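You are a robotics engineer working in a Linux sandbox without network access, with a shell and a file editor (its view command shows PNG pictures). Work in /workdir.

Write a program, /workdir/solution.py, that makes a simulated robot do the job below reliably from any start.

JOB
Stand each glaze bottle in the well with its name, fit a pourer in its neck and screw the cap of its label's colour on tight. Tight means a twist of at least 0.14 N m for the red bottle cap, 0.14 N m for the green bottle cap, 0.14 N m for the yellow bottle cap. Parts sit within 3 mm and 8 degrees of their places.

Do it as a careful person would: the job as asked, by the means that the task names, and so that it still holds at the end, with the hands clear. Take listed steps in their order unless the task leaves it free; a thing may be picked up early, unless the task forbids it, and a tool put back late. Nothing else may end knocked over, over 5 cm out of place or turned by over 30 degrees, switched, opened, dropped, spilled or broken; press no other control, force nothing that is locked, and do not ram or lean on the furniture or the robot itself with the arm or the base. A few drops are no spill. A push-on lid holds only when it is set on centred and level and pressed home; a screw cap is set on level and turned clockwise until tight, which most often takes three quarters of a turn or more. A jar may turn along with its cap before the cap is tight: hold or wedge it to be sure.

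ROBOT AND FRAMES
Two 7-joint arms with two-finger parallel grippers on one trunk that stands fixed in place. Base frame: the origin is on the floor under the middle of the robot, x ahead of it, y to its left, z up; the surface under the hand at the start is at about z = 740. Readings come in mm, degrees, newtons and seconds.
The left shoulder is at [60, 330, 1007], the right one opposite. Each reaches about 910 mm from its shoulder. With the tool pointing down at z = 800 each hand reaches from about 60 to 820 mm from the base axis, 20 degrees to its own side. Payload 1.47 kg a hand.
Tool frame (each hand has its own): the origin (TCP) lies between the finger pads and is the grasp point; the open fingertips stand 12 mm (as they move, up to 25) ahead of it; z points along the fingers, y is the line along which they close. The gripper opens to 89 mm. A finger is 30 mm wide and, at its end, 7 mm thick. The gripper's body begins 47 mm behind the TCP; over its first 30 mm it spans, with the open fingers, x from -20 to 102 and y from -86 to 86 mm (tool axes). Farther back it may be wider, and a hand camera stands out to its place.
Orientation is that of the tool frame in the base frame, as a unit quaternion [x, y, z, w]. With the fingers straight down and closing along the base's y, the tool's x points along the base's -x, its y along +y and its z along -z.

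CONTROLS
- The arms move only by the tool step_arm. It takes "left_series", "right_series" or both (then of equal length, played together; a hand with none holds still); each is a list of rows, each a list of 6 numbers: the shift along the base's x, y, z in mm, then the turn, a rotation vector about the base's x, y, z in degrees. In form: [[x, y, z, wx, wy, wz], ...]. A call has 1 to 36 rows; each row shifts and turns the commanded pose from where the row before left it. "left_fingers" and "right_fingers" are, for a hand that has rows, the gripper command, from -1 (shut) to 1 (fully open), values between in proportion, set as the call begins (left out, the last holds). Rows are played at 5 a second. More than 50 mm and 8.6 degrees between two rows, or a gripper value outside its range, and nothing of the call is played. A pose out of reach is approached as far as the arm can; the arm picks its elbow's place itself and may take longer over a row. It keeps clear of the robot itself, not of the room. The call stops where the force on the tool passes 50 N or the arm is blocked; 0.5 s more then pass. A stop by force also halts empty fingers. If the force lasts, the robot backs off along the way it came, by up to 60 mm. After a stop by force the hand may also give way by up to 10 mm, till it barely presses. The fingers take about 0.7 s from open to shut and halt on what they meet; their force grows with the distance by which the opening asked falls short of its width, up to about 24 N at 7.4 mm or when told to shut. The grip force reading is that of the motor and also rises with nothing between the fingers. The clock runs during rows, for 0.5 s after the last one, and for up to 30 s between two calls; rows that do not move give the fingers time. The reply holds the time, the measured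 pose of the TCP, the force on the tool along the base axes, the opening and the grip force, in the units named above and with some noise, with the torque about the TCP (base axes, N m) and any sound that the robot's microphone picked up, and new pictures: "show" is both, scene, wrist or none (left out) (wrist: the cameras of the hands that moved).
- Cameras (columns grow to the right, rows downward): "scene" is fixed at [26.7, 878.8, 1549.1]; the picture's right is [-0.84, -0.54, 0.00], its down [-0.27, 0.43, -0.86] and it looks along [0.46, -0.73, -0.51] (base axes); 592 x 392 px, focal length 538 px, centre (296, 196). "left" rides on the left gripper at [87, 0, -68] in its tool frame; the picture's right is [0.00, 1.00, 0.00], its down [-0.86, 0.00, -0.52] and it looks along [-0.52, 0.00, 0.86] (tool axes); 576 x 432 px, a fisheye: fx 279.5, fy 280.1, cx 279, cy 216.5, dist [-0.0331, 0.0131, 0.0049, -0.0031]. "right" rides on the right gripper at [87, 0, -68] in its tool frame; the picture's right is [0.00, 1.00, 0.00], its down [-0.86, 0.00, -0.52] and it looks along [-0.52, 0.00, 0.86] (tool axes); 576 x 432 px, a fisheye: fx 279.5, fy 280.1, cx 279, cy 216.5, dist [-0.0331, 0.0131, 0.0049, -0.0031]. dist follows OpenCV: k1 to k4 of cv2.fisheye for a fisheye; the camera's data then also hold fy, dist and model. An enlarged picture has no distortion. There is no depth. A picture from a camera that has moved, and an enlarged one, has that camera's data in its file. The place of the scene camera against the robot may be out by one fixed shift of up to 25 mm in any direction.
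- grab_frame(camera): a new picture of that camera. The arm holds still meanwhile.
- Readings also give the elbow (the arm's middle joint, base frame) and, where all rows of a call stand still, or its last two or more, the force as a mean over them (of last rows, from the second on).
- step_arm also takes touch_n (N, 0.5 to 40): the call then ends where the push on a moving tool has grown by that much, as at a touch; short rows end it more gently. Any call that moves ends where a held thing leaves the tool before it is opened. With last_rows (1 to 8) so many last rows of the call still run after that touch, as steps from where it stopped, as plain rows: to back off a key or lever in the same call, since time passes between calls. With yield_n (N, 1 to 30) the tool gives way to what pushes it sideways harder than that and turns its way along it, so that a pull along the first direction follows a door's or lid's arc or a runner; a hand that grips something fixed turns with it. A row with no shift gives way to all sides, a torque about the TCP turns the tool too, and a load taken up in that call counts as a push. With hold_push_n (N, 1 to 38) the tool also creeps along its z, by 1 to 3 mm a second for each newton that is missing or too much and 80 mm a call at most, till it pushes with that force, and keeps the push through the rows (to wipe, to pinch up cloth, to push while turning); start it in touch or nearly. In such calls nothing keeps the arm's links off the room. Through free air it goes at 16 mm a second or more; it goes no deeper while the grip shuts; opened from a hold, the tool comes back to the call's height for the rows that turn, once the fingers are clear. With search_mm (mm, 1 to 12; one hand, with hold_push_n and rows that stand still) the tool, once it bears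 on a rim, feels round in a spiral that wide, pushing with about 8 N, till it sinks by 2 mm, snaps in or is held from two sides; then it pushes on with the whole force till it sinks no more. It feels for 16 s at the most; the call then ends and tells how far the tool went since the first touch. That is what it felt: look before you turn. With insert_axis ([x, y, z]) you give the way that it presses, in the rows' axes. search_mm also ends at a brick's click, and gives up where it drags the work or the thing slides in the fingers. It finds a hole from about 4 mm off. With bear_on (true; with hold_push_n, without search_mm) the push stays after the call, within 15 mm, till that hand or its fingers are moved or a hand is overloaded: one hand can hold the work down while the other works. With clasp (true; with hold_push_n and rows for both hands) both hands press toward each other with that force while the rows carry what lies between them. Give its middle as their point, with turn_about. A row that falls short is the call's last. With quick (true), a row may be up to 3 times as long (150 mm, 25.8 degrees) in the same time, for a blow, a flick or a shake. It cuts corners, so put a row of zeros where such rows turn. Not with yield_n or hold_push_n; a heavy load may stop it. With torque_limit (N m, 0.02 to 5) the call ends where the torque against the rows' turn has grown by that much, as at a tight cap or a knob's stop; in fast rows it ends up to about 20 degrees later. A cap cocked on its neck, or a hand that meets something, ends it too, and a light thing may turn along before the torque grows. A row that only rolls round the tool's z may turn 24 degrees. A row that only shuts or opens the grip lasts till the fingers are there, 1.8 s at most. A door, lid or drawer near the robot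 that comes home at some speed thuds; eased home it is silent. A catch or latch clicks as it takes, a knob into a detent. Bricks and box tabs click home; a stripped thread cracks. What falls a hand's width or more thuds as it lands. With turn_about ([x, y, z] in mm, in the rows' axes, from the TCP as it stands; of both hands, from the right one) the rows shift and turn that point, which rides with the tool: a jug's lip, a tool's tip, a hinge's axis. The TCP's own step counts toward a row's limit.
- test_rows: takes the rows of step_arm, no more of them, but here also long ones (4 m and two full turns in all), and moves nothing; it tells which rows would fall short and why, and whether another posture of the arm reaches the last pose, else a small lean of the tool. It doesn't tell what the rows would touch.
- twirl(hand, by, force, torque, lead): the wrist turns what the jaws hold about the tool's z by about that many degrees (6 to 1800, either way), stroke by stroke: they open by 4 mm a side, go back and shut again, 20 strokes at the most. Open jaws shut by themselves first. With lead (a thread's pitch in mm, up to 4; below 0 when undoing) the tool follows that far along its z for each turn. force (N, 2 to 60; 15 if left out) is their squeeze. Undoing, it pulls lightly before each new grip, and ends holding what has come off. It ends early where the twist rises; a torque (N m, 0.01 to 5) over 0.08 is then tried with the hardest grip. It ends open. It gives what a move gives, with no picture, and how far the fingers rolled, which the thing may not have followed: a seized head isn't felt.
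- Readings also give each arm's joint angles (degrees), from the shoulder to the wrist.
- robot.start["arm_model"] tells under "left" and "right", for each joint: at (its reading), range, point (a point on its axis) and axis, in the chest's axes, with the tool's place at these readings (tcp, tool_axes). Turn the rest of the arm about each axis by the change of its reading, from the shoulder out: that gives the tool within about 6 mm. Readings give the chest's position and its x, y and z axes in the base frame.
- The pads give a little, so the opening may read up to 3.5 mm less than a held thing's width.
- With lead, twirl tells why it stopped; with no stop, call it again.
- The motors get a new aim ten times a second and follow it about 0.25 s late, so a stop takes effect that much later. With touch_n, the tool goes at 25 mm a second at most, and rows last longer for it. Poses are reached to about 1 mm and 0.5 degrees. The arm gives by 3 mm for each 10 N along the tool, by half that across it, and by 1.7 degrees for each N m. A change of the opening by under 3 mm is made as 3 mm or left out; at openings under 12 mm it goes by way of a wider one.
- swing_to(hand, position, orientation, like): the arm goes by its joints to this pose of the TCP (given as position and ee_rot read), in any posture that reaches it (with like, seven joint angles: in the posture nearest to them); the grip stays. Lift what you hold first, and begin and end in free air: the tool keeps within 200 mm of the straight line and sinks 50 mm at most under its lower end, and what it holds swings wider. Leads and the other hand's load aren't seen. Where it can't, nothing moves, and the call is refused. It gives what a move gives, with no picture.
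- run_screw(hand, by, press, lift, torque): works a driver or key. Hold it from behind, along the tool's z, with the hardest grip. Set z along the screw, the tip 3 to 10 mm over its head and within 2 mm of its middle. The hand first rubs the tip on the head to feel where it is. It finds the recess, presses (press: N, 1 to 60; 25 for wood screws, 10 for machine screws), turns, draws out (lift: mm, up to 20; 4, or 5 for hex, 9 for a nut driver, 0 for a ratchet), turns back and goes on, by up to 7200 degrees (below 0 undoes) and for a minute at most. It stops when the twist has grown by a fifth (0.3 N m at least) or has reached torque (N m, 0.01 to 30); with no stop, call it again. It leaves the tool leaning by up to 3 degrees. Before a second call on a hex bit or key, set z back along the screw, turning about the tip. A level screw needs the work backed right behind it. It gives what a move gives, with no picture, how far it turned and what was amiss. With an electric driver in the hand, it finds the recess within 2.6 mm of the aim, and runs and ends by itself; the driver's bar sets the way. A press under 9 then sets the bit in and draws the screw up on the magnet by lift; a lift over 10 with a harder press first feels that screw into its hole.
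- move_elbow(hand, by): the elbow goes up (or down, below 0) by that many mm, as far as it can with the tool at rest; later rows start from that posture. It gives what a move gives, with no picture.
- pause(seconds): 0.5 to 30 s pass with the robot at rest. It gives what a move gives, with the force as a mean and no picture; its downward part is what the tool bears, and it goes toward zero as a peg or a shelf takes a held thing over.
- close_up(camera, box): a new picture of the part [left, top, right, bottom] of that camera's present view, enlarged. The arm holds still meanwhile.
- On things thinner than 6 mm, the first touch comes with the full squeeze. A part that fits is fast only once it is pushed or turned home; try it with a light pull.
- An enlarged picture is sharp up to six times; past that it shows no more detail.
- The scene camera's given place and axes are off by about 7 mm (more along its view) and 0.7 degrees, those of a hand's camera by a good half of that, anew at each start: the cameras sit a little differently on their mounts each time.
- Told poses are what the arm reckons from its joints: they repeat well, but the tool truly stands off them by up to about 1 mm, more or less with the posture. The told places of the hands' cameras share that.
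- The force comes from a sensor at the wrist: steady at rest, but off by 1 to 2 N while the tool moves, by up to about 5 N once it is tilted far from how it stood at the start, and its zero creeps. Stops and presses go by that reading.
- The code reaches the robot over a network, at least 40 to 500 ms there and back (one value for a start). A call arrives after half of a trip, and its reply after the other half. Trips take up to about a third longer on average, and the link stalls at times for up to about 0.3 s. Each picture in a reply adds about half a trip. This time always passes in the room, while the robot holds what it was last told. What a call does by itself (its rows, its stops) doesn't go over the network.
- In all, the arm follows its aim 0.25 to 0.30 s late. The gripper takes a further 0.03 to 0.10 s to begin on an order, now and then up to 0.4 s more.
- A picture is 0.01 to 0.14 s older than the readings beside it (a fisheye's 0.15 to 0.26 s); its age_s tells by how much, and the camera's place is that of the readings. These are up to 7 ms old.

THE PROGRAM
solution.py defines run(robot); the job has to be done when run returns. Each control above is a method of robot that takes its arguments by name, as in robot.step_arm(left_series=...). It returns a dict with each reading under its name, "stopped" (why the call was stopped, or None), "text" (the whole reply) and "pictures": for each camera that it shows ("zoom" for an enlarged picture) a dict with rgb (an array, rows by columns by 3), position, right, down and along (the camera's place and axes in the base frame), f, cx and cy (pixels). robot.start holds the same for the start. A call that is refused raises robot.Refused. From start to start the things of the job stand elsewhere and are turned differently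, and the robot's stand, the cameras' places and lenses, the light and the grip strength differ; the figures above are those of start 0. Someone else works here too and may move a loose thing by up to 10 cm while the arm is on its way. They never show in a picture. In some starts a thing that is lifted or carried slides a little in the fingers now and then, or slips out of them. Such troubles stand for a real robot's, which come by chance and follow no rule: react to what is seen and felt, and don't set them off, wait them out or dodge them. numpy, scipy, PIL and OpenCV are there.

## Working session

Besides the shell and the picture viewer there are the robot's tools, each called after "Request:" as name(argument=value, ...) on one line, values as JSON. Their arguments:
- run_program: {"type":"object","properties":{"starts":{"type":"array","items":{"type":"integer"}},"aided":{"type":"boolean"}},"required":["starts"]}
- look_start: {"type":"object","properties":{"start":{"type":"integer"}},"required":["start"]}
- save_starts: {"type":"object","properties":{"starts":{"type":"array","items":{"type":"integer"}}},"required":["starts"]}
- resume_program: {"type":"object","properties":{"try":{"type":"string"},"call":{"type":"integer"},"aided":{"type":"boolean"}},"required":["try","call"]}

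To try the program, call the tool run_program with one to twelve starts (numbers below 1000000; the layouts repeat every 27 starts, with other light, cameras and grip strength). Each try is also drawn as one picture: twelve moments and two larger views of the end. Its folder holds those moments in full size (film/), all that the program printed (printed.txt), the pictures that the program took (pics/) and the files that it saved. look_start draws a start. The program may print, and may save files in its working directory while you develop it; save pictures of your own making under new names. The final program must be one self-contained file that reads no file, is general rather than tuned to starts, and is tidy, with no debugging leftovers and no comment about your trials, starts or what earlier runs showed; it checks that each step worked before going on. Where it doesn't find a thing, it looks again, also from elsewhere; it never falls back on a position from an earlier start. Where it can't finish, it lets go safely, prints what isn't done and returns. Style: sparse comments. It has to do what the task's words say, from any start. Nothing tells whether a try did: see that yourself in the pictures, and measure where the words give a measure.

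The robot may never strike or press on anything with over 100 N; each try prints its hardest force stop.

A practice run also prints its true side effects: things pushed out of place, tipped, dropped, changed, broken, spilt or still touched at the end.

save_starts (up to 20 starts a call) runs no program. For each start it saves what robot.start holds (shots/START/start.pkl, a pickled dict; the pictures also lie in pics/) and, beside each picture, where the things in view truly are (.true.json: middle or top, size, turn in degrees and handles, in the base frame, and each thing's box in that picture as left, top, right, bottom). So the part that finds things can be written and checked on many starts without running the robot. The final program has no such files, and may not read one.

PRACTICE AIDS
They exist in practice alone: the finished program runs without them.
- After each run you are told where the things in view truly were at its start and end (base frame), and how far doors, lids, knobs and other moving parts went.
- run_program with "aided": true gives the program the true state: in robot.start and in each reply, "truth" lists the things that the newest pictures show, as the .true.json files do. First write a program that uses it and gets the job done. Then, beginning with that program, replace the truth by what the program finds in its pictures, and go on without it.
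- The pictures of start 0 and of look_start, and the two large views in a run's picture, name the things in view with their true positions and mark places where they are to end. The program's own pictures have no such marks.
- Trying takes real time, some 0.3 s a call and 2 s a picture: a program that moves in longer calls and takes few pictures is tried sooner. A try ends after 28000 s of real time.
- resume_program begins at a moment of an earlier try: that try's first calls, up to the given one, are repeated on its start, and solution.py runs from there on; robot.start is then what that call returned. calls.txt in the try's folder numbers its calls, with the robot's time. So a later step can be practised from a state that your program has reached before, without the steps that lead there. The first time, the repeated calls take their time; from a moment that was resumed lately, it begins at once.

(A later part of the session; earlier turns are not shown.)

View /workdir/runs/051_start27016/film.png

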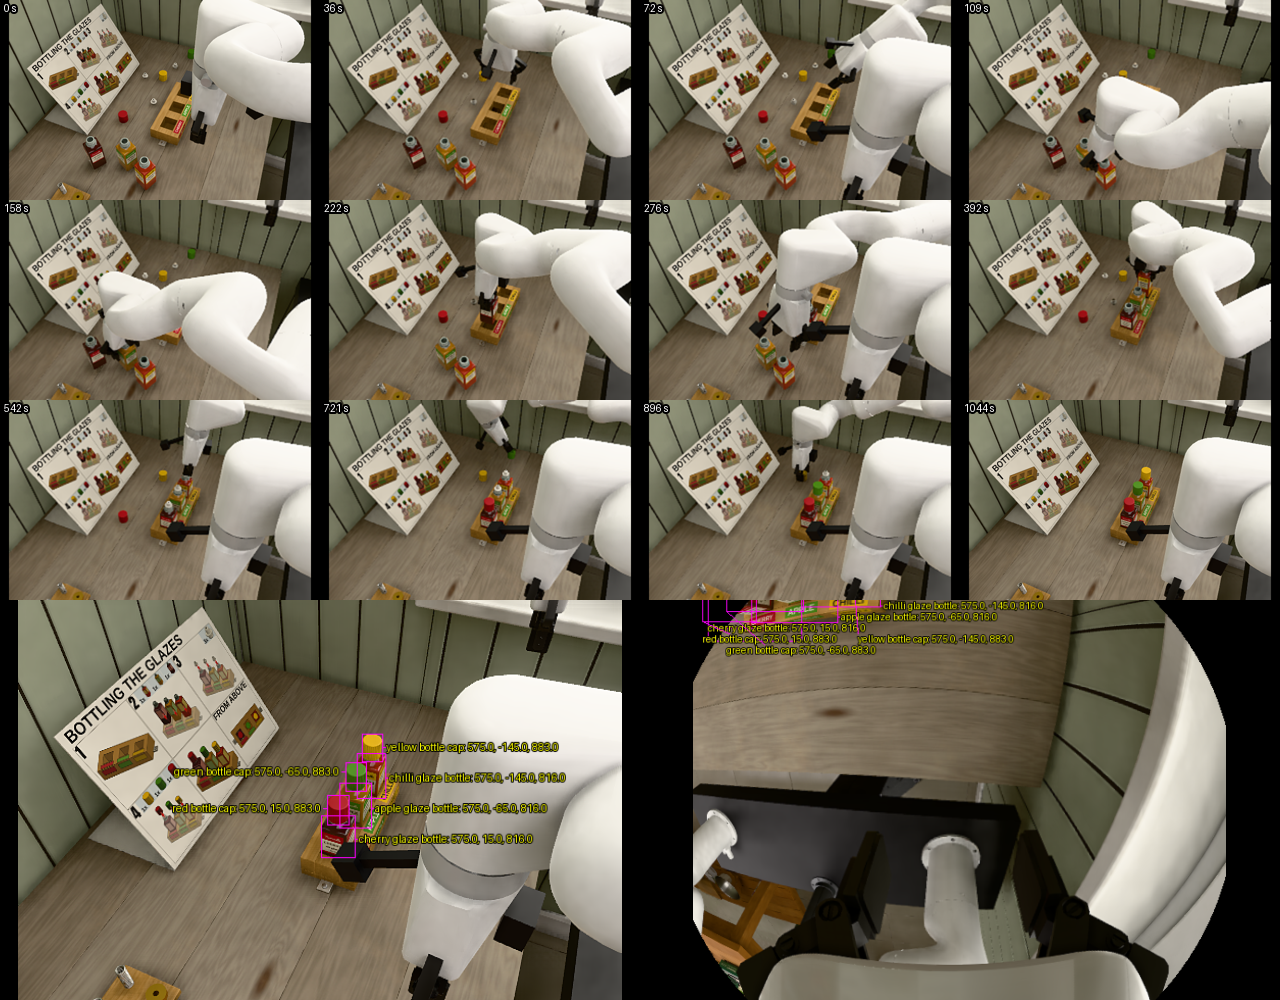

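```bash
cd /workdir && sed -n 620,1150p solution.py
```

```text
                                      for x, y, radius, *ends in self.kind.prisms for z in ends)

    @property
    def width(self):
        return self.kind.waist[0] if self.fallen else self.kind.width

    def solids(self):
        return [Solid(self.frame, *prism) for prism in self.kind.prisms]

    def outline(self, eye):
        edges = self.kind.outline(self.colour, eye)
        return edges[in_sight(edges[:, 0], eye, [Solid(np.eye(4), *prism) for prism in self.kind.prisms])]

    def spins(self):
        """The turns about its own axis after which it looks the same."""
        return [pose(rotation=turn(z=angle)) for angle in range(0, 360, 90 if self.kind is BOTTLE else 15)]

    def fit(self, views, solids, slack, reach, axes=np.eye(3)):
        """Refines the pose, with that slack along and about the axes; returns the share of the outline found."""
        pivot = pose(place(self.frame, self.kind.hold * UP), axes)
        rest = np.linalg.inv(pivot) @ self.frame
        self.frame, share = fit(views, self.outline, lambda state: pivot @ nudge(state) @ rest,
                                np.maximum(slack, 0.003), (reach, 0.6 * reach, 1.5, 1.2, 1.2), solids)
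        return share

    def fit_resting(self, views, solids, reach=4.0):
        if self.fallen:
            return self.fit(views, solids, (reach, reach, 0.4, 1, 1, 15), reach)
        return self.fit(views, solids, (reach, reach, 1, 0, 0, 12 * (self.kind is BOTTLE)), reach)

    def holds(self, tilts=None):
        """Tool poses, in the part's frame, in which the fingers take it."""
        kind, holds = self.kind, []
        for tilt in tilts or (0, 10, -10, 20, -20, 30, -30, 40, 50, 58) + (5, -5) * (kind is not BOTTLE):
            sine, cosine = np.abs(turn(y=tilt)[2, [0, 2]])
            lowest = kind.floor + kind.depth * cosine
            # How far from the pad's lower side the part is held; the slightest tilt serves close to a wall.
            inset = 22 if abs(tilt) == 5 else np.clip((kind.hold - lowest) / (sine + 1e-9), 6, 15)
            pad = np.array([np.sign(tilt) * (inset - 15), 0, fingertip(kind.width) - kind.depth])
            hold = pose(max(kind.hold, lowest + inset * sine) * UP, pointing(0, tilt)) @ pose(-pad)
            holds += [spin @ hold for spin in self.spins()]
        return np.array(holds)

    def waist_holds(self):
        """Tool poses, in the part's frame, in which the fingers take it from above however it lies."""
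        width, height = self.kind.waist
        around = [pose(height * UP, pointing(0, tilt)) for tilt in range(0, 360, 10)]
        by_the_ends = [pose(height * UP, turn(x=side)) for side in (90, -90) if self.kind is CAP]
        holds = np.array([hold @ pose((aside, 0, 0.19 * width - fingertip(width)))
                          for hold in around + by_the_ends for aside in (0, -8, 8)])
        body = np.array([ball for ball in hand_balls(width) if ball[2] < -60])
        holds = holds[[np.all(distance(self.solids(), place(self.frame @ hold, body[:, :3])) > body[:, 3] + 4)
                       for hold in holds]]
        holds = (np.array(self.spins())[:, None] @ holds).reshape(-1, 4, 4)
        return holds[from_above(self.frame @ holds)]


def resting(kind, colour, point, heading, tilt):
    """Such a part in that lean on a level surface, with its mark over this point of the surface."""
    frame = pose(point, turn(z=heading) @ turn(y=tilt)) @ pose(-kind.mark * UP)
    part = Part(kind, colour, frame, fallen=tilt > 0)
    part.frame = shifted(frame, (point[2] - part.lowest) * UP)
    return part


def ring_means(image, inner, outer, step, sectors=1):
    """The image's mean over each sector of a ring around every pixel."""
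    count = int(np.ceil(outer / step))
    offsets = mesh((-count, -count), (count + 1, count + 1), 1.0, 0.0) * step
    ring = (length(offsets) >= inner) & (length(offsets) <= outer)
    sector = (bearing(offsets) % 360 * sectors / 360).astype(int)
    masks = [(ring & (sector == k)).astype(np.float32) for k in range(sectors)]
    return np.array([cv2.filter2D(image.astype(np.float32), -1, mask / mask.sum()) for mask in masks])


def hue_masks(tints):
    _, red, yellow = np.moveaxis(tints, -1, 0)
    return {"red": (red > 0.45) & (yellow < 0.2), "green": (red < -0.3) & (yellow > 0.15),
            "yellow": (yellow > 1.0) & (np.abs(red - 0.1) < 0.17)}


def sightings(view, kind, fallen, centre, radius):
    """Colours, and points level with the centre, at which parts of this kind seem to rest, the likeliest first."""
    step = 1.5
    level = kind.showing(fallen)
    points = mesh(centre[:2] - radius - 25, centre[:2] + radius + 25, step, centre[2] + level)
    shown = view.shows(points)
    tints = (tint(view.colours(points)) - table_tint(view)) * shown[..., None]
    blue = blueness(tints)
    if kind is CAP:
        scores = {colour: ring_means(mask, 0, 16, step)[0] - ring_means(mask, 19, 24, step)[0] - 0.55
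                  for colour, mask in hue_masks(tints).items()}
    elif kind is POURER:
        around = np.sort(ring_means(blue, 17, 22, step, 6), 0)
        dye = ring_means(np.abs(tints[..., 1] + 0.08), 0, 10, step)[0]
        scores = {None: ring_means(blue, 3, 10.5, step)[0] - np.maximum(around[-1], -0.6) - dye - 0.2}
    elif fallen:
        scores = {colour: ring_means(mask, 0, 20, step)[0] - 0.22 for colour, mask in hue_masks(tints).items()}
    else:
        rim = ring_means(blue - 1.5 * np.maximum(tints[..., 1], -0.17), 9.7, 11.6, step, 6).min(0)
        bore = ring_means(blue + 2 * np.abs(tints[..., 1] + 0.2), 0, 7.5, step)[0]
        scores = {None: np.minimum(rim - bore - 0.25, rim + 0.1) - 0.1}
    shown &= length(points[..., :2] - centre[:2]) < radius
    found = []
    for colour, score in scores.items():
        score = cv2.GaussianBlur(score, (0, 0), 0.7)
        peaks = (score > 0) & (score == ndimage.maximum_filter(score, 21)) & shown
        found += [(value, colour, point - level * UP) for value, point in zip(score[peaks], points[peaks])]
    return [entry[1:] for entry in sorted(found, key=lambda entry: -entry[0])]


# ---------------------------------------------------------------- the room and the hands

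LEAST_MARGIN = -6.0   # a way may fall short of the room it should keep by this much
SWEEP = np.array([1, 1, 1, 1, 0.7, 0.7, 0.3])   # how much a turn of each joint moves the arm
POST = Solid(pose((-90, 0, TABLE)), 0, 0, 30, 0, 900)   # the robot's own, between its arms


class Setback(Exception):
    """A step did not work; it may be tried again."""


class Refusal(Setback):
    """The robot did not take an order, and nothing moved."""


@dataclass
class Room:
    rack: np.ndarray = None
    wells: dict = field(default_factory=dict)
    wall: float = None
    leaflet: np.ndarray = None
    parts: list = field(default_factory=list)
    lost: list = field(default_factory=list)

    def known(self, kind, colour=None):
        return [part for part in self.parts if part.kind is kind and part.colour == colour]

    def lacks(self, kind, colour):
        if kind is POURER:
            return sum(part.kind is POURER for part in self.parts) < len(COLOURS)
        return not self.known(kind, colour)

    def neighbours(self, part, within):
        """The loose parts that near to it, the nearest first."""
        gaps = {other: length((other.middle - part.middle)[:2]) for other in self.parts
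                if other is not part and not other.seated}
        return [other for other in sorted(gaps, key=gaps.get) if gaps[other] < within]

    def lose(self, part):
        if part in self.parts:
            self.parts.remove(part)
            self.lost.append(part)

    def loose_layer(self, without=()):
        """The layer over the table in which a loose part may turn up if somebody moves it."""
        tops = [part.kind.height for part in self.parts + self.lost if not part.seated and part not in without]
        return Solid(pose((700, 0, TABLE)), 520, 1500, 0, -1000, max(tops, default=0.0))

    def solids(self, without=()):
        solids = [Solid(pose((700, 0, TABLE)), 520, 1500, 0, -100, -8)]
        if self.rack is not None:
            solids.append(Solid(self.rack, *RACK_HALF, 0, -RACK_HEIGHT, 0))
            solids.append(Solid(self.rack, 12, RACK_HALF[1] + 26, 0, -RACK_HEIGHT, 6 - RACK_HEIGHT))
        if self.wall is not None:
            # Wall, pier, sill, window and its handle: x from, x to, how far out of the wall, z from, z to.
            for near, far, out, low, high in ((-900, 600, 0, -100, 250), (-15, 600, 0, 0, 1200),
                                              (-900, 35, 50, 205, 255), (-900, 0, -72, 0, 1200),
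                                              (-510, -440, -25, 535, 700)):
                middle = pose(((near + far) / 2, out - self.wall - 200, 0))
                solids.append(Solid(self.rack @ middle, (far - near) / 2, 200, 0, low, high))
        if self.leaflet is not None:
            solids.append(Solid(self.leaflet @ pose(rotation=turn(y=30)) @ pose((40, 0, 0)), 42, 211, 0, -60, 306))
            solids.append(Solid(self.leaflet @ pose((160, 0, 0)), 35, 211, 0, 0, 200))
            solids.append(Solid(self.leaflet @ pose((400, 0, 0)), 200, 1500, 0, 0, 1200))
        for part in self.parts:
            if part not in without:
                solids += part.solids()
        return solids


def loaded_hand(part, held):
    bulk = np.array(part.kind.bulk, float)
    return np.r_[hand_balls(part.width), np.c_[place(held, bulk[:, :3]), bulk[:, 3]]]


class Hand:
    """One arm with its gripper and camera. It works while the other one is parked."""

    def __init__(self, robot, name, room):
        self.robot, self.name, self.room = robot, name, room
        self.reading = robot.start
        self.linkage = Linkage(robot.start, name)
        picture = robot.start["pictures"][name]
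        self.mount = self.told_mount = np.linalg.inv(self.tool) @ camera_pose(picture)
        self.first_view = View(picture, self.tool, self.mount)
        self.parking = self.joints
        self.steady = False
        self.dice = np.random.default_rng(0)
        self.other = self.rack = self.part = self.held = self.firm_width = None

    def read(self, key):
        return np.array(self.reading[f"{self.name}_{key}"])

    @property
    def tool(self):
        return tool_pose(self.reading, self.name)

    @property
    def joints(self):
        return self.read("joint angles")

    @property
    def width(self):
        return float(self.read("width"))

    def outward(self, point):
        return bearing(np.asarray(point)[:2] - self.linkage.shoulder[:2])

    def call(self, control, **arguments):
        try:
            self.reading = getattr(self.robot, control)(**arguments)
        except self.robot.Refused as refusal:
            raise Refusal(refusal) from refusal
        self.steady = control == "pause"
        if self.part:
            self.part.frame = self.tool @ self.held
            if self.width < 3:
                part, self.part = self.part, None
                for upset in [part, *self.room.neighbours(part, 1.3 * part.kind.height)]:
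                    self.room.lose(upset)
                raise Setback(f"the {part} left the fingers")
        return self.reading["stopped"]

    def look(self, point, radius):
        """An enlarged picture of what lies within the radius around the point."""
        if not self.steady:
            self.call("pause", seconds=0.5)
        seen = local(self.tool @ self.mount, point)
        size = np.array(self.first_view.rgb.shape[1::-1])
        half = int(np.clip(self.first_view.focal[0] * np.arctan(radius / length(seen)), 48, 170))
        middle = np.clip(self.first_view.pixels(seen), half, size - half).astype(int)
        reply = self.robot.close_up(camera=self.name, box=np.r_[middle - half, middle + half].tolist())
        picture = reply["pictures"]["zoom"]
        # The camera's axes are told to more places than the tool's quaternion.
        tool = pose(self.tool[:3, 3], camera_pose(picture)[:3, :3] @ self.told_mount[:3, :3].T)
        return View(picture, tool, self.mount, self.width)

    def look_around(self):
        self.call("pause", seconds=0.5)
        return View(self.robot.grab_frame(camera=self.name)["pictures"][self.name], self.tool, self.mount, self.width)

    def look_at(self, part):
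        return self.look(place(part.frame, 0.62 * part.kind.height * UP), 0.4 * part.kind.height + 24)

    def rows(self, rows, **options):
        return self.call("step_arm", **{self.name + "_series": np.asarray(rows).tolist()}, **options)

    def move(self, goal, step=15.0, **options):
        """Goes straight to the pose; returns why it stopped, if it did."""
        way = change(self.tool, goal)
        count = int(np.clip(np.ceil(max(length(way[:3]) / step, length(way[3:]) / 6)), 1, 36))
        return self.rows([way / count] * count, **options)

    def go(self, goal, **options):
        stopped = self.move(goal, **options)
        if stopped:
            self.call("pause", seconds=0.5)
            raise Setback(stopped)
        if length(change(self.tool, goal)) > 20:
            raise Setback(f"the {self.name} hand fell short of {goal[:3, 3].round()}")

    def align(self, goal, point=(0, 0, 0)):
        """Trims the tool's place till this point of its frame is where the goal has it."""
        for _ in range(4):
            miss = place(goal, point) - place(self.tool, point)
            if length(miss * (1, 1, 0.5)) < 0.5 or self.move(shifted(self.tool, miss), touch_n=8):
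                break

    def grip(self, width):
        self.rows(np.zeros((2, 6)), **{self.name + "_fingers": float(np.clip(width / 44.5 - 1, -1, 1))})

    def twirl(self, by, torque):
        """Turns the cap between the fingers along its thread; returns why that stopped, if it did."""
        for _ in range(3):
            if self.call("twirl", hand=self.name, by=by, torque=torque, lead=THREAD_PITCH * by / abs(by)):
                break
        return self.reading["stopped"] or ""

    def obstacles(self, without=()):
        gripper = np.array(balls([0], (-35, 35), (-20, -75), 52) + balls([0], [0], (-140, -210), 62)
                           + [(85, 0, -90, 32)])
        centres, radii = self.other.linkage.shape(self.other.parking[None], gripper)
        other_arm = [Solid(pose(centre), 0, 0, radius, -radius, radius) for centre, radius in zip(centres[0], radii)]
        columns = [Solid(pose(hand.linkage.shoulder), 0, 0, 110, -400, top)
                   for hand, top in ((self, -90), (self.other, 60))]
        return [*self.room.solids(without), *other_arm, *columns, POST]

    def clearance(self, joints, shape, solids):
        """The room that each posture leaves beyond the least that is safe."""
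        centres, radii = self.linkage.shape(joints, shape)
        return np.min(distance(solids, centres) - 1.12 * radii - 1.5, 1)

    def margins(self, tools, width, solids):
        """The postures for the tool poses, and their clearance."""
        joints, reached = self.linkage.solve(tools)
        return joints, np.where(reached, self.clearance(joints, hand_balls(width), solids), -np.inf)

    def path_margins(self, path, shape, solids):
        """By how much each posture on a way keeps more room than it should; near tight ends, less will do."""
        centres, radii = self.linkage.shape(path, shape)
        gained = 0.05 * length(centres - centres[[0, -1], None]) - 2
        margins = np.full(len(path), np.inf)
        for solid in solids:
            gaps = solid.distance(centres) - radii
            wanted = np.min(gaps[[0, -1], None] + gained, 0, initial=18.0)
            margins = np.minimum(margins, np.min(gaps - wanted, 1))
        return margins

    def line_margin(self, joints, stops, shape, solids):
        """The least such margin on straight lines through the poses, begun in this posture."""
        path, reached = self.linkage.follow(
            joints, [between(a, b, share) for a, b in zip(stops, stops[1:])
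                     for share in np.linspace(0, 1, 2 + int(length(change(a, b)) / 12))])
        if reached.mean() < 0.9 or not reached[-1]:
            return -np.inf
        return min(*self.path_margins(path, shape, solids), *self.clearance(path[-1:], shape, solids))

    def raised(self, tool, height):
        """The pose lifted to the height and drawn in as far as reach demands."""
        inward = unit((self.linkage.shoulder - tool[:3, 3]) * (1, 1, 0))
        poses = [shifted(tool, max(height - tool[2, 3], 0) * UP + by * inward) for by in range(0, 330, 10)]
        return poses[self.linkage.solve(poses)[1].argmax()]

    def waypoints(self, goal, end):
        """Postures toward which a way is sought: its end, plain ones higher up, then scattered ones."""
        heights = np.arange(min(self.tool[2, 3], goal[2, 3], 1200) + 40, 1260, 50)
        tools = goal, self.tool, self.rest_pose(25, 900, 300), self.rest_pose(25, 900, 440)
        plain = self.linkage.solve([self.raised(tool, height) for height in heights for tool in tools])[0]
        yield from (end, *plain)
        for spread in np.linspace(10, 30, 200):
            centres = [self.joints, end, *self.dice.choice(plain, 2)]
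            scattered = np.clip(self.dice.normal(centres, spread / SWEEP), *self.linkage.limits.T)
            tools = self.linkage.chain(scattered)[2]
            yield from scattered[(tools[:, 2, 2] < -0.6) & (tools[:, 0, 3] > 200)]   # fingers down, in front

    def way(self, goal, end):
        """Postures through which the empty hand can swing to the end, from trees grown toward each other."""
        def advance(a, b):
            leg = np.linspace(a, b, 6 + int(np.max(np.abs(b - a) * SWEEP)))
            margins = self.path_margins(np.array([self.joints, *leg, end]), shape, solids)[1:-1]
            free = margins >= max(-0.07 * count, LEAST_MARGIN)
            return (b, True) if free.all() else (leg[int(0.7 * free.argmin())], False)

        solids, shape = [*self.obstacles(), self.room.loose_layer()], hand_balls(self.width)
        outward, inward = [[self.joints]], [[end]]
        for count, target in enumerate(self.waypoints(goal, end)):
            for tree in (inward, outward) if count % 2 else (outward, inward):
                branch = min(tree, key=lambda branch: length((branch[-1] - target) * SWEEP))
                target, met = advance(branch[-1], target)
                tree.append([*branch, target])
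            if met:
                way, ahead = [self.joints], outward[-1][1:] + inward[-1][-2::-1]
                while ahead:
                    farthest = next((k for k in range(len(ahead) - 1, 0, -1) if advance(way[-1], ahead[k])[1]), 0)
                    way, ahead = [*way, ahead[farthest]], ahead[farthest + 1:]
                return np.array(way[1:])
        return None

    def travel(self, goal):
        """Swings the empty hand to the pose."""
        (joints,), (margin,) = self.margins([goal], self.width, self.obstacles())
        for _ in range(3 if margin > LEAST_MARGIN else 0):
            postures = self.way(goal, joints)
            if postures is None:
                break
            with suppress(Refusal):
                for tool, posture in zip([*self.linkage.chain(postures)[2][:-1], goal], postures):
                    if self.call("swing_to", hand=self.name, position=tool[:3, 3].tolist(), like=posture.tolist(),
                                 orientation=Rotation.from_matrix(tool[:3, :3]).as_quat().tolist()):
                        raise Setback(self.reading["stopped"])
                return
        raise Setback(f"the {self.name} hand has no free way to {goal[:3, 3].round()}")

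    def route(self, start, goal, onward, part, held):
        """The poses through which low, straight lines take a held part to the goal, so that it can go onward."""
        solids, shape = self.obstacles([part]), loaded_hand(part, held)
        joints = self.joints if self.part else self.linkage.solve([start])[0][0]
        clear = TABLE + self.room.loose_layer([part]).top + 20 + length(held[:3, 3])
        courses = (60, 0, 0), (60, 90, 0), (60, 0, 120), (20, 90, 0)
        best, margin = None, LEAST_MARGIN
        for extra, (lift, ahead, detour) in itertools.product((0, 40, 80, 120, 170, 240), courses):
            lifted = self.raised(start, start[2, 3] + lift)
            height = max(lifted[2, 3], clear) + extra
            first, last = self.raised(start, height), self.raised(goal, height)
            first = shifted(first, ahead * unit((last - first)[:3, 3]))
            middle = between(first, last, 0.5)
            middle = shifted(middle, detour * unit((self.linkage.shoulder - middle[:3, 3]) * (1, 1, 0)))
            stops = [start, lifted, first, middle, last, goal] if detour else [start, lifted, first, last, goal]
            room = self.line_margin(joints, [*stops, onward], shape, solids)
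            if room > margin:
                best, margin = stops[1:], room
            if margin >= 0:
                break
        return best

    def rest_pose(self, inward=5, height=1080.0, away=300.0):
        heading = self.linkage.sense * inward
        position = self.linkage.shoulder * (1, 1, 0) + turn(z=heading) @ (away, 0, height)
        return pose(position, pointing(heading))

    def park(self):
        if length(change(self.tool, self.rest_pose())) > 10:
            with suppress(Setback):
                self.travel(self.rest_pose())
        self.parking = self.joints

    def overlook(self, point, height):
        """Holds the camera that high over the point, looking about straight down."""
        away = length(point[:2] - self.linkage.shoulder[:2])
        shortfalls, goals = (0, 50, -60, 100, -120, 160, 220, 300), []
        for short, aside, tilt in itertools.product(shortfalls, (0, 5, 10, 16, 24), (25, 42)):
            rotation = pointing(self.outward(point) + self.linkage.sense * aside, tilt)
            eye = self.linkage.shoulder * (1, 1, 0) + max(away - short, 370) * unit(rotation[:, 0] * (1, 1, 0))
            goals.append(pose(eye + (TABLE + height) * UP - rotation @ self.mount[:3, 3], rotation))
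        self.other.park()
        free = self.margins(goals, OPEN, self.obstacles())[1] > 10
        if not free.any():
            raise Setback(f"the {self.name} hand has no room over {point.round()}")
        self.travel(goals[free.argmax()])
        if self.width < OPEN - 5:
            self.grip(OPEN)

    def calibrate(self):
        """Finds the camera's true mount, and the rack as this arm reckons it, from views of the rack."""
        def arrange(state):
            for view in views:
                view.frame = view.tool @ self.told_mount @ nudge(state[:6])
            return self.room.rack @ nudge(state[6:])

        middle = self.room.rack[:3, 3]
        heading = self.outward(middle)
        away = min(length((middle - self.linkage.shoulder)[:2]), 660)
        self.other.park()
        views = []
        for height in (205, 235):
            for roll, tilt, short, aside in ((-125, 0, 0, 0), (0, 5, 0, -70), (0, 42, 40, 0),
                                             (0, 12, 0, 70), (125, 0, 0, 0)):
                position = self.linkage.shoulder * (1, 1, 0) + turn(z=heading) @ (away - short, aside, TABLE + height)
                with suppress(Setback):
                    self.travel(pose(position, pointing(heading - self.linkage.sense * roll, tilt)))
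                    views.append(self.look(middle, 140))
            rack, share = fit(views, rack_outline, arrange, (5, 5, 5, 0.6, 0.6, 0.6, 9, 9, 0.3, 0.1, 0.1, 1),
                              (10, 8, 5, 3, 2, 1.5, 1.5))
            if share > 0.6 and len(views) > 3:
                self.mount, self.rack = np.linalg.inv(views[0].tool) @ views[0].frame, rack
                self.room.rack = levelled(rack, TABLE + RACK_HEIGHT)
                self.room.wells = max([self.room.wells] + [read_wells(view, rack) for view in views], key=len)
                return


# ---------------------------------------------------------------- finding things

class Scout:
    """Keeps the room's map: the rack, what stands around it, and the parts."""

    def __init__(self, hands, room):
        self.left, self.right = self.hands = hands
        self.room = room
        self.first_views = [hand.first_view for hand in hands]
        self.glimpses = dict.fromkeys(COLOURS, 0)
        self.grid_shifts = itertools.cycle([(0, 0, 0), (-70, 60, 0), (50, -70, 0)])

    def wide_views(self):
        while self.first_views:
            yield self.first_views.pop()
        self.right.park()
        for hand, inward in itertools.product((self.right, self.left), (15, 35)):
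            with suppress(Setback):
                hand.other.park()
                hand.travel(hand.rest_pose(inward, away=430) @ pose(rotation=turn(y=35)))
                yield hand.look_around()

    def find_bench(self):
        room, views, best = self.room, [], 0.55
        for view in self.wide_views():
            views.append(view)
            rack, share = find_rack(view)
            if share > best:
                room.rack, best = levelled(rack, TABLE + RACK_HEIGHT), share
            if room.rack is not None:
                room.wall = next(filter(None, (find_wall(seen, room.rack) for seen in views)), None)
            if best > 0.85 and room.wall:
                break
        if room.rack is None:
            raise Setback("the rack is not in sight")

    def refine_wall(self, view):
        wall = find_wall(view, self.room.rack)
        if wall and abs(wall - (self.room.wall or wall)) < 45:
            self.room.wall = wall

    def survey(self):
        room, views = self.room, []
        for hand in self.hands:
            with suppress(Setback):
                hand.call("move_elbow", hand=hand.name, by=150)
        self.find_bench()
        self.left.park()
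        for hand, spots in ((self.left, ((180, 160), (-60, 220))),
                            (self.right, ((-80, -40), (180, -40), (220, -280), (-50, -280)))):
            hand.calibrate()
            for spot in spots:
                point = place(room.rack, (*spot, -RACK_HEIGHT))
                with suppress(Setback):
                    hand.overlook(point, 470)
                    if spot[0] > 0:
                        views.append(hand.look(point, 400))
                        room.leaflet = find_leaflet(views, room.rack)
                        self.refine_wall(views[-1])
                    self.scan(hand, point, 250)
        if any(hand.rack is None for hand in self.hands):
            raise Setback("a hand could not look at the rack")
        if len(room.wells) < len(COLOURS):
            raise Setback("the names on the wells could not be read")
        for colour in COLOURS:
            with suppress(Setback):
                self.find(BOTTLE, colour)

    def scan(self, hand, centre, radius, thorough=False):
        """Notes the parts around the centre that are not known yet; if thorough, fallen ones as well."""
```

```bash
cd /workdir && sed -n 1150,1667p solution.py
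```

```text
        """Notes the parts around the centre that are not known yet; if thorough, fallen ones as well."""
        room, view = self.room, hand.look(centre, radius)
        sought = [(BOTTLE, False), (CAP, thorough), (POURER, thorough)]
        if thorough:
            sought.insert(1, (BOTTLE, True))
        for kind, fallen in sought:
            for colour, point in sightings(view, kind, fallen, centre, radius)[:12]:
                solids, seen = room.solids(), point + kind.showing(fallen) * UP
                below, above = distance(solids, [point - 12 * UP, point + 8 * UP])
                if below > 0 or above < 5 or not in_sight(seen[None], view.eye, solids):
                    continue
                if kind is BOTTLE and not fallen:
                    near = spokes(24)[spokes(24) @ (view.eye - point) >= 0]
                    colour = nearest_tint(view, point + 19 * near + 102 * UP, GLAZE_TINT)
                leans = [] if kind is BOTTLE and fallen else [0]
                if fallen and room.lacks(kind, colour):
                    leans += kind.leans
                part = self.identify(hand, kind, colour, point, leans) if leans else None
                if part:
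                    twins = [twin for twin in room.known(kind, colour) if colour and not twin.seated]
                    room.parts = [other for other in room.parts if other not in twins] + [part]

    def identify(self, hand, kind, colour, point, leans):
        """Such a part as a close view shows it at the point, in one of the leans; None if it does not."""
        def evidence(part):
            share = part.fit_resting([view], solids, 4.0 if kind is BOTTLE and not part.fallen else 6.0)
            return (share - 0.5) * len(part.outline(local(part.frame, view.eye)))

        view = hand.look(point + kind.showing(any(leans)) * UP, max(kind.width, kind.mark * any(leans)) + 20)
        solids = self.room.solids()
        headings = {0: range(0, 90, 18) if kind is BOTTLE else [0], 180: [0]}
        part = max((resting(kind, colour, point, heading, tilt) for tilt in leans
                    for heading in headings.get(tilt, range(0, 360, 20))), key=evidence)
        share = part.fit_resting([view], solids, 3.0)
        if share < 0.6:
            return None
        broadside = abs(unit(view.eye - part.middle) @ part.frame[:3, 2]) < 0.22
        if kind is CAP and broadside and self.glimpses[colour] < 3:
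            self.glimpses[colour] += 1   # the next view may show which end is the open one
            return None
        self.glimpses[colour] = 0
        return part

    def lookouts(self, near):
        if near is not None:
            for offset in ((0, 0), (-100, 100), (-100, -100), (110, 30)):
                yield np.array([*(near[:2] + offset), TABLE])
        yield from place(self.room.rack, [(0, -70, 0), (0, 70, 0)])
        shift = next(self.grid_shifts)
        for y, x in itertools.product((-320, -130, 60, 250), (-130, 50, 230)):
            yield place(self.room.rack, np.add((x, y, -RACK_HEIGHT), shift))

    def search(self, kind, colour, near=None):
        """Looks around till such a part is no longer missing."""
        for point in self.lookouts(near):
            if not self.room.lacks(kind, colour):
                break
            hand = min(self.hands, key=lambda hand: length(point - hand.linkage.shoulder))
            with suppress(Setback):
                hand.overlook(point, 400)
                self.scan(hand, point, 220, thorough=True)

    def find(self, kind, colour=None):
        """The loose parts of this kind and colour; first looks for whatever is missing."""
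        room = self.room
        while room.lost:
            self.search(room.lost[0].kind, room.lost[0].colour, room.lost[0].middle)
            room.lost.pop(0)
        self.search(kind, colour)
        if not room.known(kind, colour):
            raise Setback(f"no {Part(kind, colour, None)} is in sight")
        return room.known(kind, colour)

    def locate(self, part, views):
        """Measures a resting part anew; the last view has to show that it is still there."""
        was, solids = part.frame, self.room.solids([part])
        share = part.fit_resting(views[-1:], solids)
        if share < 0.38:
            part.frame = was
            raise Setback(f"the {part} is not where it was")
        part.fit_resting(views, solids, 2.5)
        return part.frame

    def sight(self, hand, part, point):
        """The pose of a seated part, from a close view of that point on it."""
        view = hand.look(point, 25)
        try:
            return self.locate(part, [view])
        except Setback:
            self.inspect(hand, part, view)
            return levelled(part.frame, part.frame[2, 3])

    def measure_slide(self, hand):
        """Measures how far the held part has slid down in the fingers since it was last seen."""
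        part, view = hand.part, hand.look_at(hand.part)
        kind, solids, expected = part.kind, self.room.solids([part]), view.tool @ hand.held
        frame, best = expected, 0.0
        starts = *np.arange(0, kind.height - kind.hold + kind.depth, 4.5), -4.5
        for start, aside in itertools.product(starts, (0.1,) if kind is POURER else (0.1, 1.0)):
            trial = Part(kind, part.colour, shifted(expected, -start * UP))
            share = trial.fit([view], solids, (aside, 1, 4, 0, 0, 0), 3.5, turn(z=bearing(view.tool[:3, 0])))
            share -= 0.05 * aside
            if share > max(best, 0.45) and trial.frame[2, 3] < expected[2, 3] + 7:
                frame, best = trial.frame, share
            if best > 0.75:
                break
        narrowed = kind is POURER and hand.width < (hand.firm_width or 0) - 0.5
        if hand.firm_width and best < (0.75 if narrowed else 0.45):
            hand.firm_width = None
            raise Setback(f"the {part} has turned in the fingers")
        hand.held = np.linalg.inv(view.tool) @ frame
        part.frame = hand.tool @ hand.held
        return expected[2, 3] - frame[2, 3]

    def inspect(self, hand, part, view):
        """Measures place and lean of a part that was put down, from that view and new ones."""
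        expected, solids, start = part.frame, self.room.solids([part]), hand.tool
        for offset in ((0, 0, 0), (-25, 20, -25), (-25, -20, -25)):
            if any(offset):
                hand.go(start @ pose(offset))
            views = [view, view := hand.look_at(part)]
            best = 0.5
            for cock in (np.zeros(3), *(20 * spokes(8))):
                trial = Part(part.kind, part.colour, expected @ nudge(np.r_[0, 0, 0, cock]))
                share = trial.fit(views, solids, (2, 2, 3, 4, 4, 3 * (part.kind is BOTTLE)), 4.0) - 0.1 * cock.any()
                if share > best:
                    part.frame, best = trial.frame, share
                if best > 0.7:
                    break
            if best > 0.5:
                return
        self.room.lose(part)
        raise Setback(f"the {part} is not where it was put")


# ---------------------------------------------------------------- taking and placing

@dataclass
class Grasp:
    cost: float
    hand: Hand
    hold: np.ndarray
    opening: float
    delivery: tuple = None


def run_up(kind, tools):
    """The way from a seat to where the held part waits; a small part waits aside, not to hide the neck."""
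    aside = 0 if kind is BOTTLE else 70 - 25 * tools[..., 2, :1]
    return (kind.entry + 40) * UP - aside * np.cross(UP, tools[..., :3, 1])


def hover(kind, home, gap=27.0):
    return shifted(home, (kind.entry + gap) * UP)


class Handler:
    """Takes parts and puts them in their places."""

    def __init__(self, hands, room, scout):
        self.hands, self.room, self.scout = hands, room, scout
        self.tried = []

    @staticmethod
    def costs(hand, part, tools, spare, without=(), back=None):
        """How awkward each tool pose at the part is, with the way back from it; infinite if it cannot be had."""
        solids = hand.obstacles([part, *without])
        back = -part.kind.run_in * tools[:, :3, 2] if back is None else back
        costs = 0.5 * np.array([180 - lean(tool) for tool in tools])
        corner = (15, (part.width + spare) / 2 + 4, fingertip(part.width))
        least = np.where(tools[:, 2, 3] - np.abs(tools[:, 2, :3]) @ corner > TABLE + 1, np.inf, 0.0)
        for share in (0.0, 1.0, 0.5, 0.25):
            left = np.flatnonzero(least > 0)
            if len(left):
                goals = tools[left].copy()
                goals[:, :3, 3] += share * back[left]
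                joints, margins = hand.margins(goals, part.width + spare, solids)
                least[left] = np.minimum(least[left], margins)
                straight_wrist = np.maximum(35 - joints[:, 5], 0)   # it makes the elbow swing out
                costs[left] += np.abs(joints[:, 4:]) @ (0.02, 0, 0.01) + 0.15 * straight_wrist
        return np.where(least > 0, costs + 3 * np.maximum(10 - least, 0), np.inf)

    def grasps(self, part, holds, without=()):
        """The ways to take the part, the easiest first; what was tried before counts as harder."""
        tools, grasps = part.frame @ holds, []
        repeats = sum(np.linalg.norm((tools - tool) * (60, 60, 60, 1), axis=(1, 2)) < 40 for tool in self.tried)
        for hand, (spare, extra) in itertools.product(self.hands, ((22, 0), (10, 12))):
            if hand.rack is not None:
                costs = self.costs(hand, part, tools, spare, without) + extra + 15 * repeats
                grasps += [Grasp(cost, hand, hold, part.width + spare)
                           for cost, hold in zip(costs, holds) if np.isfinite(cost)]
        return sorted(grasps, key=lambda grasp: grasp.cost)

    def placings(self, hand, part, held, seat, without):
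        """The turns of the seat that the hand can serve, with their costs."""
        seats = seat @ np.array(part.spins())
        seats = seats[from_above(seats @ np.linalg.inv(held))]
        tools = seats @ np.linalg.inv(held)
        costs = np.maximum(self.costs(hand, part, tools, 14, without),
                           self.costs(hand, part, tools, 14, without, run_up(part.kind, tools)))
        return [(costs[k], seats[k]) for k in np.argsort(costs) if np.isfinite(costs[k])]

    def delivery(self, hand, start, part, held, placings):
        """The first of the placings to which there is a way, and that way; None if there is none."""
        for _, seat in placings[:3]:
            home = seat @ np.linalg.inv(held)
            stops = hand.route(start, shifted(home, run_up(part.kind, home)), hover(part.kind, home), part, held)
            if stops:
                return seat, stops
        return None

    def choose_grasp(self, part, grasps, seat, without=()):
        """The easiest of the grasps in which the part can also be put on the seat, or None."""
        def total(option):
            return option[0].cost + option[1][0][0]

        placings, options = {}, []
        for grasp in grasps:
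            if len(options) >= 12 and grasp.cost > min(map(total, options)) / 2:
                break
            key = (grasp.hand.name, *grasp.hold[2].round(2))
            if key not in placings:
                placings[key] = self.placings(grasp.hand, part, np.linalg.inv(grasp.hold), seat, without)
            if placings[key]:
                options.append((grasp, placings[key]))
        for grasp, ends in sorted(options, key=total)[:12]:
            grasp.delivery = self.delivery(grasp.hand, part.frame @ grasp.hold, part, np.linalg.inv(grasp.hold), ends)
            if grasp.delivery:
                return grasp
        return None

    def free_spots(self, part):
        """Places around the rack, in easy reach and with room for the part, the nearest first."""
        points = place(self.room.rack, mesh((-220, -260), (1, 241), 20.0, -RACK_HEIGHT).reshape(-1, 3))
        cramped = [Solid(pose(hand.linkage.shoulder), 0, 0, 320, -400, 0) for hand in self.hands]
        room = distance(self.room.solids([part])[1:] + cramped, points + 10 * UP)
        spots = []
        for point in points[np.argsort(length(points - part.middle) - 8 * np.minimum(room, 150))]:
            if len(spots) < 4 and all(length(point - spot) > 120 for spot in spots):
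                spots.append(point)
        return spots

    def close_in(self, part, grasp):
        """Brings the open fingers around the part, looking at it on the way."""
        def aim(share):
            return part.frame @ grasp.hold @ pose(-share * part.kind.run_in * UP)

        hand, views = grasp.hand, []
        self.tried.append(aim(0))
        hand.other.park()
        hand.travel(aim(1))
        try:
            hand.grip(grasp.opening)
            for share in (1.0, 0.55, 0.0):
                if views:
                    hand.go(aim(share), touch_n=6)
                views.append(hand.look_at(part))
                self.scout.locate(part, views)
            hand.align(aim(0))
        except Setback:
            hand.move(aim(1))
            if part.seated:
                self.scout.inspect(hand, part, hand.look_at(part))
            else:
                self.room.lose(part)
            raise

    def take(self, part, grasp):
        hand = grasp.hand
        self.close_in(part, grasp)
        hand.grip(0)
        if abs(hand.width - part.width) > 3.5:
            self.let_go(hand, part)
            self.room.lose(part)
            raise Setback(f"the fingers missed the {part}")
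        # The fingers centre and square the part; what is off in their own plane stays.
        error = change(np.eye(4), np.linalg.inv(hand.tool) @ part.frame @ grasp.hold)
        hand.part, hand.held = part, nudge(error * (1, 0, 1, 0, 1, 0)) @ np.linalg.inv(grasp.hold)
        hand.firm_width = hand.width

    def carry(self, hand, seat, planned, without=()):
        """Takes the held part over the seat; returns the turn in which it is to sit there."""
        part = hand.part
        placings = self.placings(hand, part, hand.held, seat, without)
        delivery = self.delivery(hand, hand.tool, part, hand.held, placings) or planned
        if not delivery:
            raise Setback(f"there is no free way for the {part}")
        end, stops = delivery
        hand.go(stops[0])
        slide = max(self.scout.measure_slide(hand), 0)
        for stop in stops[1:]:
            stop = shifted(stop, slide * UP)
            if length(change(hand.tool, stop)) > 3:
                hand.go(stop)
        self.scout.measure_slide(hand)
        return np.linalg.inv(seat) @ end

    def lower(self, hand, seat):
        """Lowers the held part onto its seat, and feels for the way in if it bears on the rim."""
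        def short(by=2.5):
            return part.frame[2, 3] > seat[2, 3] + by

        part = hand.part
        home = seat @ np.linalg.inv(hand.held)
        above = hover(part.kind, home, 5)
        hand.go(hover(part.kind, home), touch_n=10)
        if not hand.move(above, touch_n=8):
            hand.align(above, hand.held[:3, 3])
            hand.move(shifted(hand.tool, (home[2, 3] - 8 - hand.tool[2, 3]) * UP), step=2.5, touch_n=10)
        if short():
            self.scout.measure_slide(hand)
        if short() and not short(part.kind.entry + 18):
            hand.rows(np.zeros((2, 6)), hold_push_n=12, search_mm=3, insert_axis=[0, 0, -1])
            self.scout.measure_slide(hand)
        if short():
            hand.move(hover(part.kind, home, 55))
            raise Setback(f"the {part} does not go in")

    def let_go(self, hand, part):
        """Opens the fingers and draws them back; returns a close view of the part."""
        hand.part = None
        hand.grip(max(hand.width, part.width) + 14)
        view = hand.look_at(part)
        hand.go(hand.tool @ pose(-part.kind.run_in * UP))
        return view

    def put(self, grasp, seat, measure_seat, without):
        hand, part = grasp.hand, grasp.hand.part
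        spin = self.carry(hand, seat, grasp.delivery, without)
        seat = measure_seat(hand) @ spin
        try:
            self.lower(hand, seat)
        except Setback:
            if hand.part:
                raise
            self.room.parts.append(part)   # it may have dropped into its place
        part.frame = seat
        self.scout.inspect(hand, part, self.let_go(hand, part))
        if length(part.middle - seat[:3, 3] - part.kind.height / 2 * UP) > 3 or lean(part.frame) > 6:
            raise Setback(f"the {part} does not sit right")
        part.seated = True

    def lay(self, hand, spot, planned=None):
        """Lowers the held part till it bears, at the spot or else where it is, and lets go."""
        part = hand.part
        if spot is not None:
            spin = self.carry(hand, spot, planned)
            hand.go(shifted(spot @ spin @ np.linalg.inv(hand.held), 20 * UP), touch_n=10)
        for level, step in ((TABLE + 25, 5), (TABLE - 15, 2)):
            if hand.move(shifted(hand.tool, (level - part.lowest) * UP), step=step, touch_n=5):
                break
        self.room.lose(part)
        self.let_go(hand, part)

    def spots(self, part):
        """Poses just over free spots of the table: upright, or else lying with room to be stood up next."""
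        def poses(tilt, places):
            return [shifted(resting(kind, part.colour, *where, tilt).frame, 4 * UP) for where in places]

        kind, points = part.kind, self.free_spots(part)
        yield from poses(0, [(point, 0) for point in points])
        places = list(itertools.product(points, range(0, 360, 30)))
        tools = np.array([pose(point + 30 * UP, pointing(heading + about, tilt))
                          for about, tilt in ((0, -40), (180, 50)) for point, heading in places])
        costs = [self.costs(hand, part, tools, 22) for hand in self.hands]
        costs = np.reshape(costs, (-1, len(places))).min(0)
        for tilt in kind.leans:
            if tilt < lean(part.frame) + 10:
                yield from poses(tilt, [places[k] for k in np.argsort(costs)[:16] if costs[k] < np.inf])

    def set_down(self, hand):
        """Puts the held part on the table: on a free spot if there is no room right below it."""
        part = hand.part
        crowded = distance(self.room.solids([part])[1:], (*part.middle[:2], TABLE + 10)) < part.kind.width + 10
        for spot in itertools.chain(self.spots(part) if crowded else (), [None]):
            with suppress(Setback):
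                self.lay(hand, spot)
            if not hand.part:
                break

    def shift(self, part):
        """Takes the part to a free spot and stands it up as far as it can; tells whether a hand could."""
        grasps = self.grasps(part, part.waist_holds() if part.fallen else part.holds())
        for spot in self.spots(part):
            grasp = self.choose_grasp(part, grasps, spot)
            if grasp:
                self.take(part, grasp)
                self.lay(grasp.hand, spot, grasp.delivery)
                return True
        return False

    def bring(self, kind, colour, seat, measure_seat, without=()):
        """Takes such a part to the seat; if no one grasp serves, first shifts it or what is in the way."""
        for _ in range(6):
            parts = sorted(self.scout.find(kind, colour), key=lambda part: length(part.middle - seat[:3, 3]))
            for part in parts:
                grasp = not part.fallen and self.choose_grasp(part, self.grasps(part, part.holds()), seat, without)
                if grasp:
                    self.take(part, grasp)
                    self.put(grasp, seat, measure_seat, without)
                    return part
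            strays = [part for part in self.room.parts if not part.seated and part.lowest > TABLE + 8]
            if not any(map(self.shift, strays + parts + self.room.neighbours(parts[0], 110))):
                break
        raise Setback(f"no hand can take the {parts[0]} to its place")


# ---------------------------------------------------------------- the job

POURER_SEAT, CAP_REST, CAP_SEAT = 119.0, 122.5, 113.5   # heights of their feet over the bottle's
TWIST = 0.25   # N m, well over what counts as tight
SURVEYS, SETBACKS = 3, 8


class Job:
    def __init__(self, robot):
        self.room = Room()
        left, right = self.hands = [Hand(robot, name, self.room) for name in ("left", "right")]
        left.other, right.other = right, left
        self.scout = Scout(self.hands, self.room)
        self.handler = Handler(self.hands, self.room, self.scout)
        self.steps = {"stand it in its well": self.stand_bottle, "fit its pourer": self.fit_pourer,
                      "screw its cap on": self.screw_cap}
        self.tight, self.jammed = set(), set()

    def seated(self, kind, colour):
        return next((part for part in self.room.known(kind, colour) if part.seated), None)

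    def to_do(self, colour):
        done = [bool(self.seated(kind, colour)) for kind in (BOTTLE, POURER)] + [colour in self.tight, False]
        return list(self.steps)[done.index(False):]

    def well(self, rack, colour):
        return levelled(rack, rack[2, 3] - WELL_DEPTH) @ pose((0, self.room.wells[colour], 0))

    def stand_bottle(self, colour):
        def measure_seat(hand):
            view = hand.look(seat[:3, 3] + WELL_DEPTH * UP, 130)
            rack, share = fit([view], rack_outline, lambda state: hand.rack @ nudge(state),
                              (1, 1, 0.1, 0.01, 0.01, 0.3), (2.5, 1.5), self.room.solids())
            return self.well(rack if share > 0.5 else hand.rack, colour)

        seat = self.well(self.room.rack, colour)
        self.handler.bring(BOTTLE, colour, seat, measure_seat)

    def fit_pourer(self, colour):
        def measure_seat(hand):
            return shifted(self.scout.sight(hand, bottle, bottle.top), POURER_SEAT * UP)

        bottle = self.seated(BOTTLE, colour)
        bottle.frame = levelled(bottle.frame, self.room.rack[2, 3] - WELL_DEPTH)
        pourer = self.handler.bring(POURER, None, shifted(bottle.frame, POURER_SEAT * UP), measure_seat, [bottle])
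        pourer.colour = colour

    def screw_cap(self, colour):
        def measure_seat(hand):
            return levelled(self.scout.sight(hand, pourer, pourer.middle), floor + CAP_REST)

        stack = bottle, pourer = self.seated(BOTTLE, colour), self.seated(POURER, colour)
        cap, floor = self.seated(CAP, colour), bottle.frame[2, 3]
        if not cap:
            cap = self.handler.bring(CAP, colour, levelled(pourer.frame, floor + CAP_REST), measure_seat, stack)
        cap.frame = levelled(cap.frame, cap.frame[2, 3])
        grasps = self.handler.grasps(cap, cap.holds([0]), stack)
        if not grasps:
            raise Setback(f"no hand can turn the {cap}")
        hand = grasps[0].hand
        self.handler.close_in(cap, grasps[0])
        if colour in self.jammed:
            self.jammed.remove(colour)
            hand.twirl(-1200, 1.5 * TWIST)
            hand.move(shifted(hand.tool, -15 * UP), step=2.5, touch_n=3)
        stalled = "torque" in hand.twirl(1200, TWIST)
        cap.frame = levelled(cap.frame, floor + CAP_SEAT)
        self.scout.inspect(hand, cap, self.handler.let_go(hand, cap))
        if not stalled:
            raise Setback(f"the {cap} is not tight yet")
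        if cap.frame[2, 3] > floor + CAP_SEAT + 3.5:
            self.jammed.add(colour)
            raise Setback(f"the {cap} has jammed")
        self.tight.add(colour)

    def survey(self):
        for _ in range(SURVEYS):
            try:
                self.scout.survey()
                break
            except Setback as setback:
                print(setback)
        return len(self.room.wells) == len(COLOURS)

    def work(self):
        setbacks = dict.fromkeys(COLOURS[::-1], 0)
        while waiting := [colour for colour, count in setbacks.items() if self.to_do(colour) and count < SETBACKS]:
            colour = min(waiting, key=lambda colour: (-len(self.to_do(colour)), setbacks[colour]))
            try:
                self.steps[self.to_do(colour)[0]](colour)
            except Setback as setback:
                print(f"{FLAVOUR[colour]}: {setback}")
                setbacks[colour] += 1
                for hand in self.hands:
                    if hand.part:
                        self.handler.set_down(hand)

    def finish(self):
        for hand in self.hands:
            with suppress(Setback):
                hand.park()
        for colour in COLOURS:
            if self.to_do(colour):
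                print(f"Not done for the {FLAVOUR[colour]} bottle: {', '.join(self.to_do(colour))}.")


def run(robot):
    job = Job(robot)
    if job.survey():
        job.work()
    job.finish()
```

```bash
cd /workdir && cp solution.py tmp/final_candidate.py && ls runs/051_start27022 runs/051_start27022/pics | head -20; awk '{print}' runs/051_start27022/calls.txt | sed -n 60,150p | tr '\n' ';' | cut -c1-3500
```

```text
runs/051_start27022:
calls.txt
film
film.png
pics
printed.txt
solution.py

runs/051_start27022/pics:
000_left.json
000_left.png
000_right.json
000_right.png
000_scene.json
000_scene.png
009_zoom.json
009_zoom.png
013_zoom.json
013_zoom.png
016_zoom.json
60 77.8 s pause;61 77.8 s close_up;62 78.1 s close_up;63 78.4 s close_up;64 80.7 s swing_to;65 81.8 s pause;66 81.9 s close_up;67 86.5 s swing_to;68 88.5 s step_arm;69 89.6 s pause;70 89.7 s close_up;71 92.0 s step_arm;72 93.0 s pause;73 93.1 s close_up;74 95.9 s step_arm;75 97.0 s pause;76 97.0 s close_up;77 98.2 s step_arm;78 99.0 s step_arm;79 99.8 s step_arm;80 100.6 s step_arm;81 102.4 s step_arm;82 104.0 s step_arm;83 105.1 s pause;84 105.1 s close_up;85 107.1 s step_arm;86 114.1 s step_arm;87 115.9 s step_arm;88 116.9 s pause;89 117.0 s close_up;90 118.8 s close_up;91 120.8 s step_arm;92 122.3 s step_arm;93 124.3 s step_arm;94 125.3 s pause;95 125.4 s close_up;96 142.8 s step_arm;97 143.8 s pause;98 144.1 s close_up;99 145.6 s step_arm;100 149.1 s step_arm;101 150.1 s pause;102 150.2 s close_up;103 156.1 s step_arm;104 158.1 s step_arm;105 159.2 s pause;106 159.3 s close_up;107 162.2 s step_arm;108 163.0 s step_arm;109 166.7 s step_arm;110 167.9 s step_arm;111 169.0 s pause;112 169.1 s close_up;113 171.1 s step_arm;114 178.7 s swing_to;115 181.8 s swing_to;116 183.9 s swing_to;117 185.8 s swing_to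;118 186.9 s pause;119 186.9 s close_up;120 187.2 s close_up;121 190.5 s swing_to;122 193.5 s swing_to;123 194.7 s step_arm;124 195.8 s pause;125 195.9 s close_up;126 199.1 s step_arm;127 200.2 s pause;128 200.2 s close_up;129 203.1 s step_arm;130 204.2 s pause;131 204.2 s close_up;132 205.5 s step_arm;133 206.3 s step_arm;134 207.7 s step_arm;135 210.1 s step_arm;136 211.2 s pause;137 211.2 s close_up;138 213.4 s step_arm;139 216.9 s step_arm;140 218.5 s step_arm;141 219.6 s pause;142 219.7 s close_up;143 222.4 s close_up;144 223.6 s step_arm;145 225.1 s step_arm;146 225.9 s step_arm;147 226.8 s step_arm;148 227.6 s step_arm;149 228.5 s step_arm;150 233.1 s step_arm;
```

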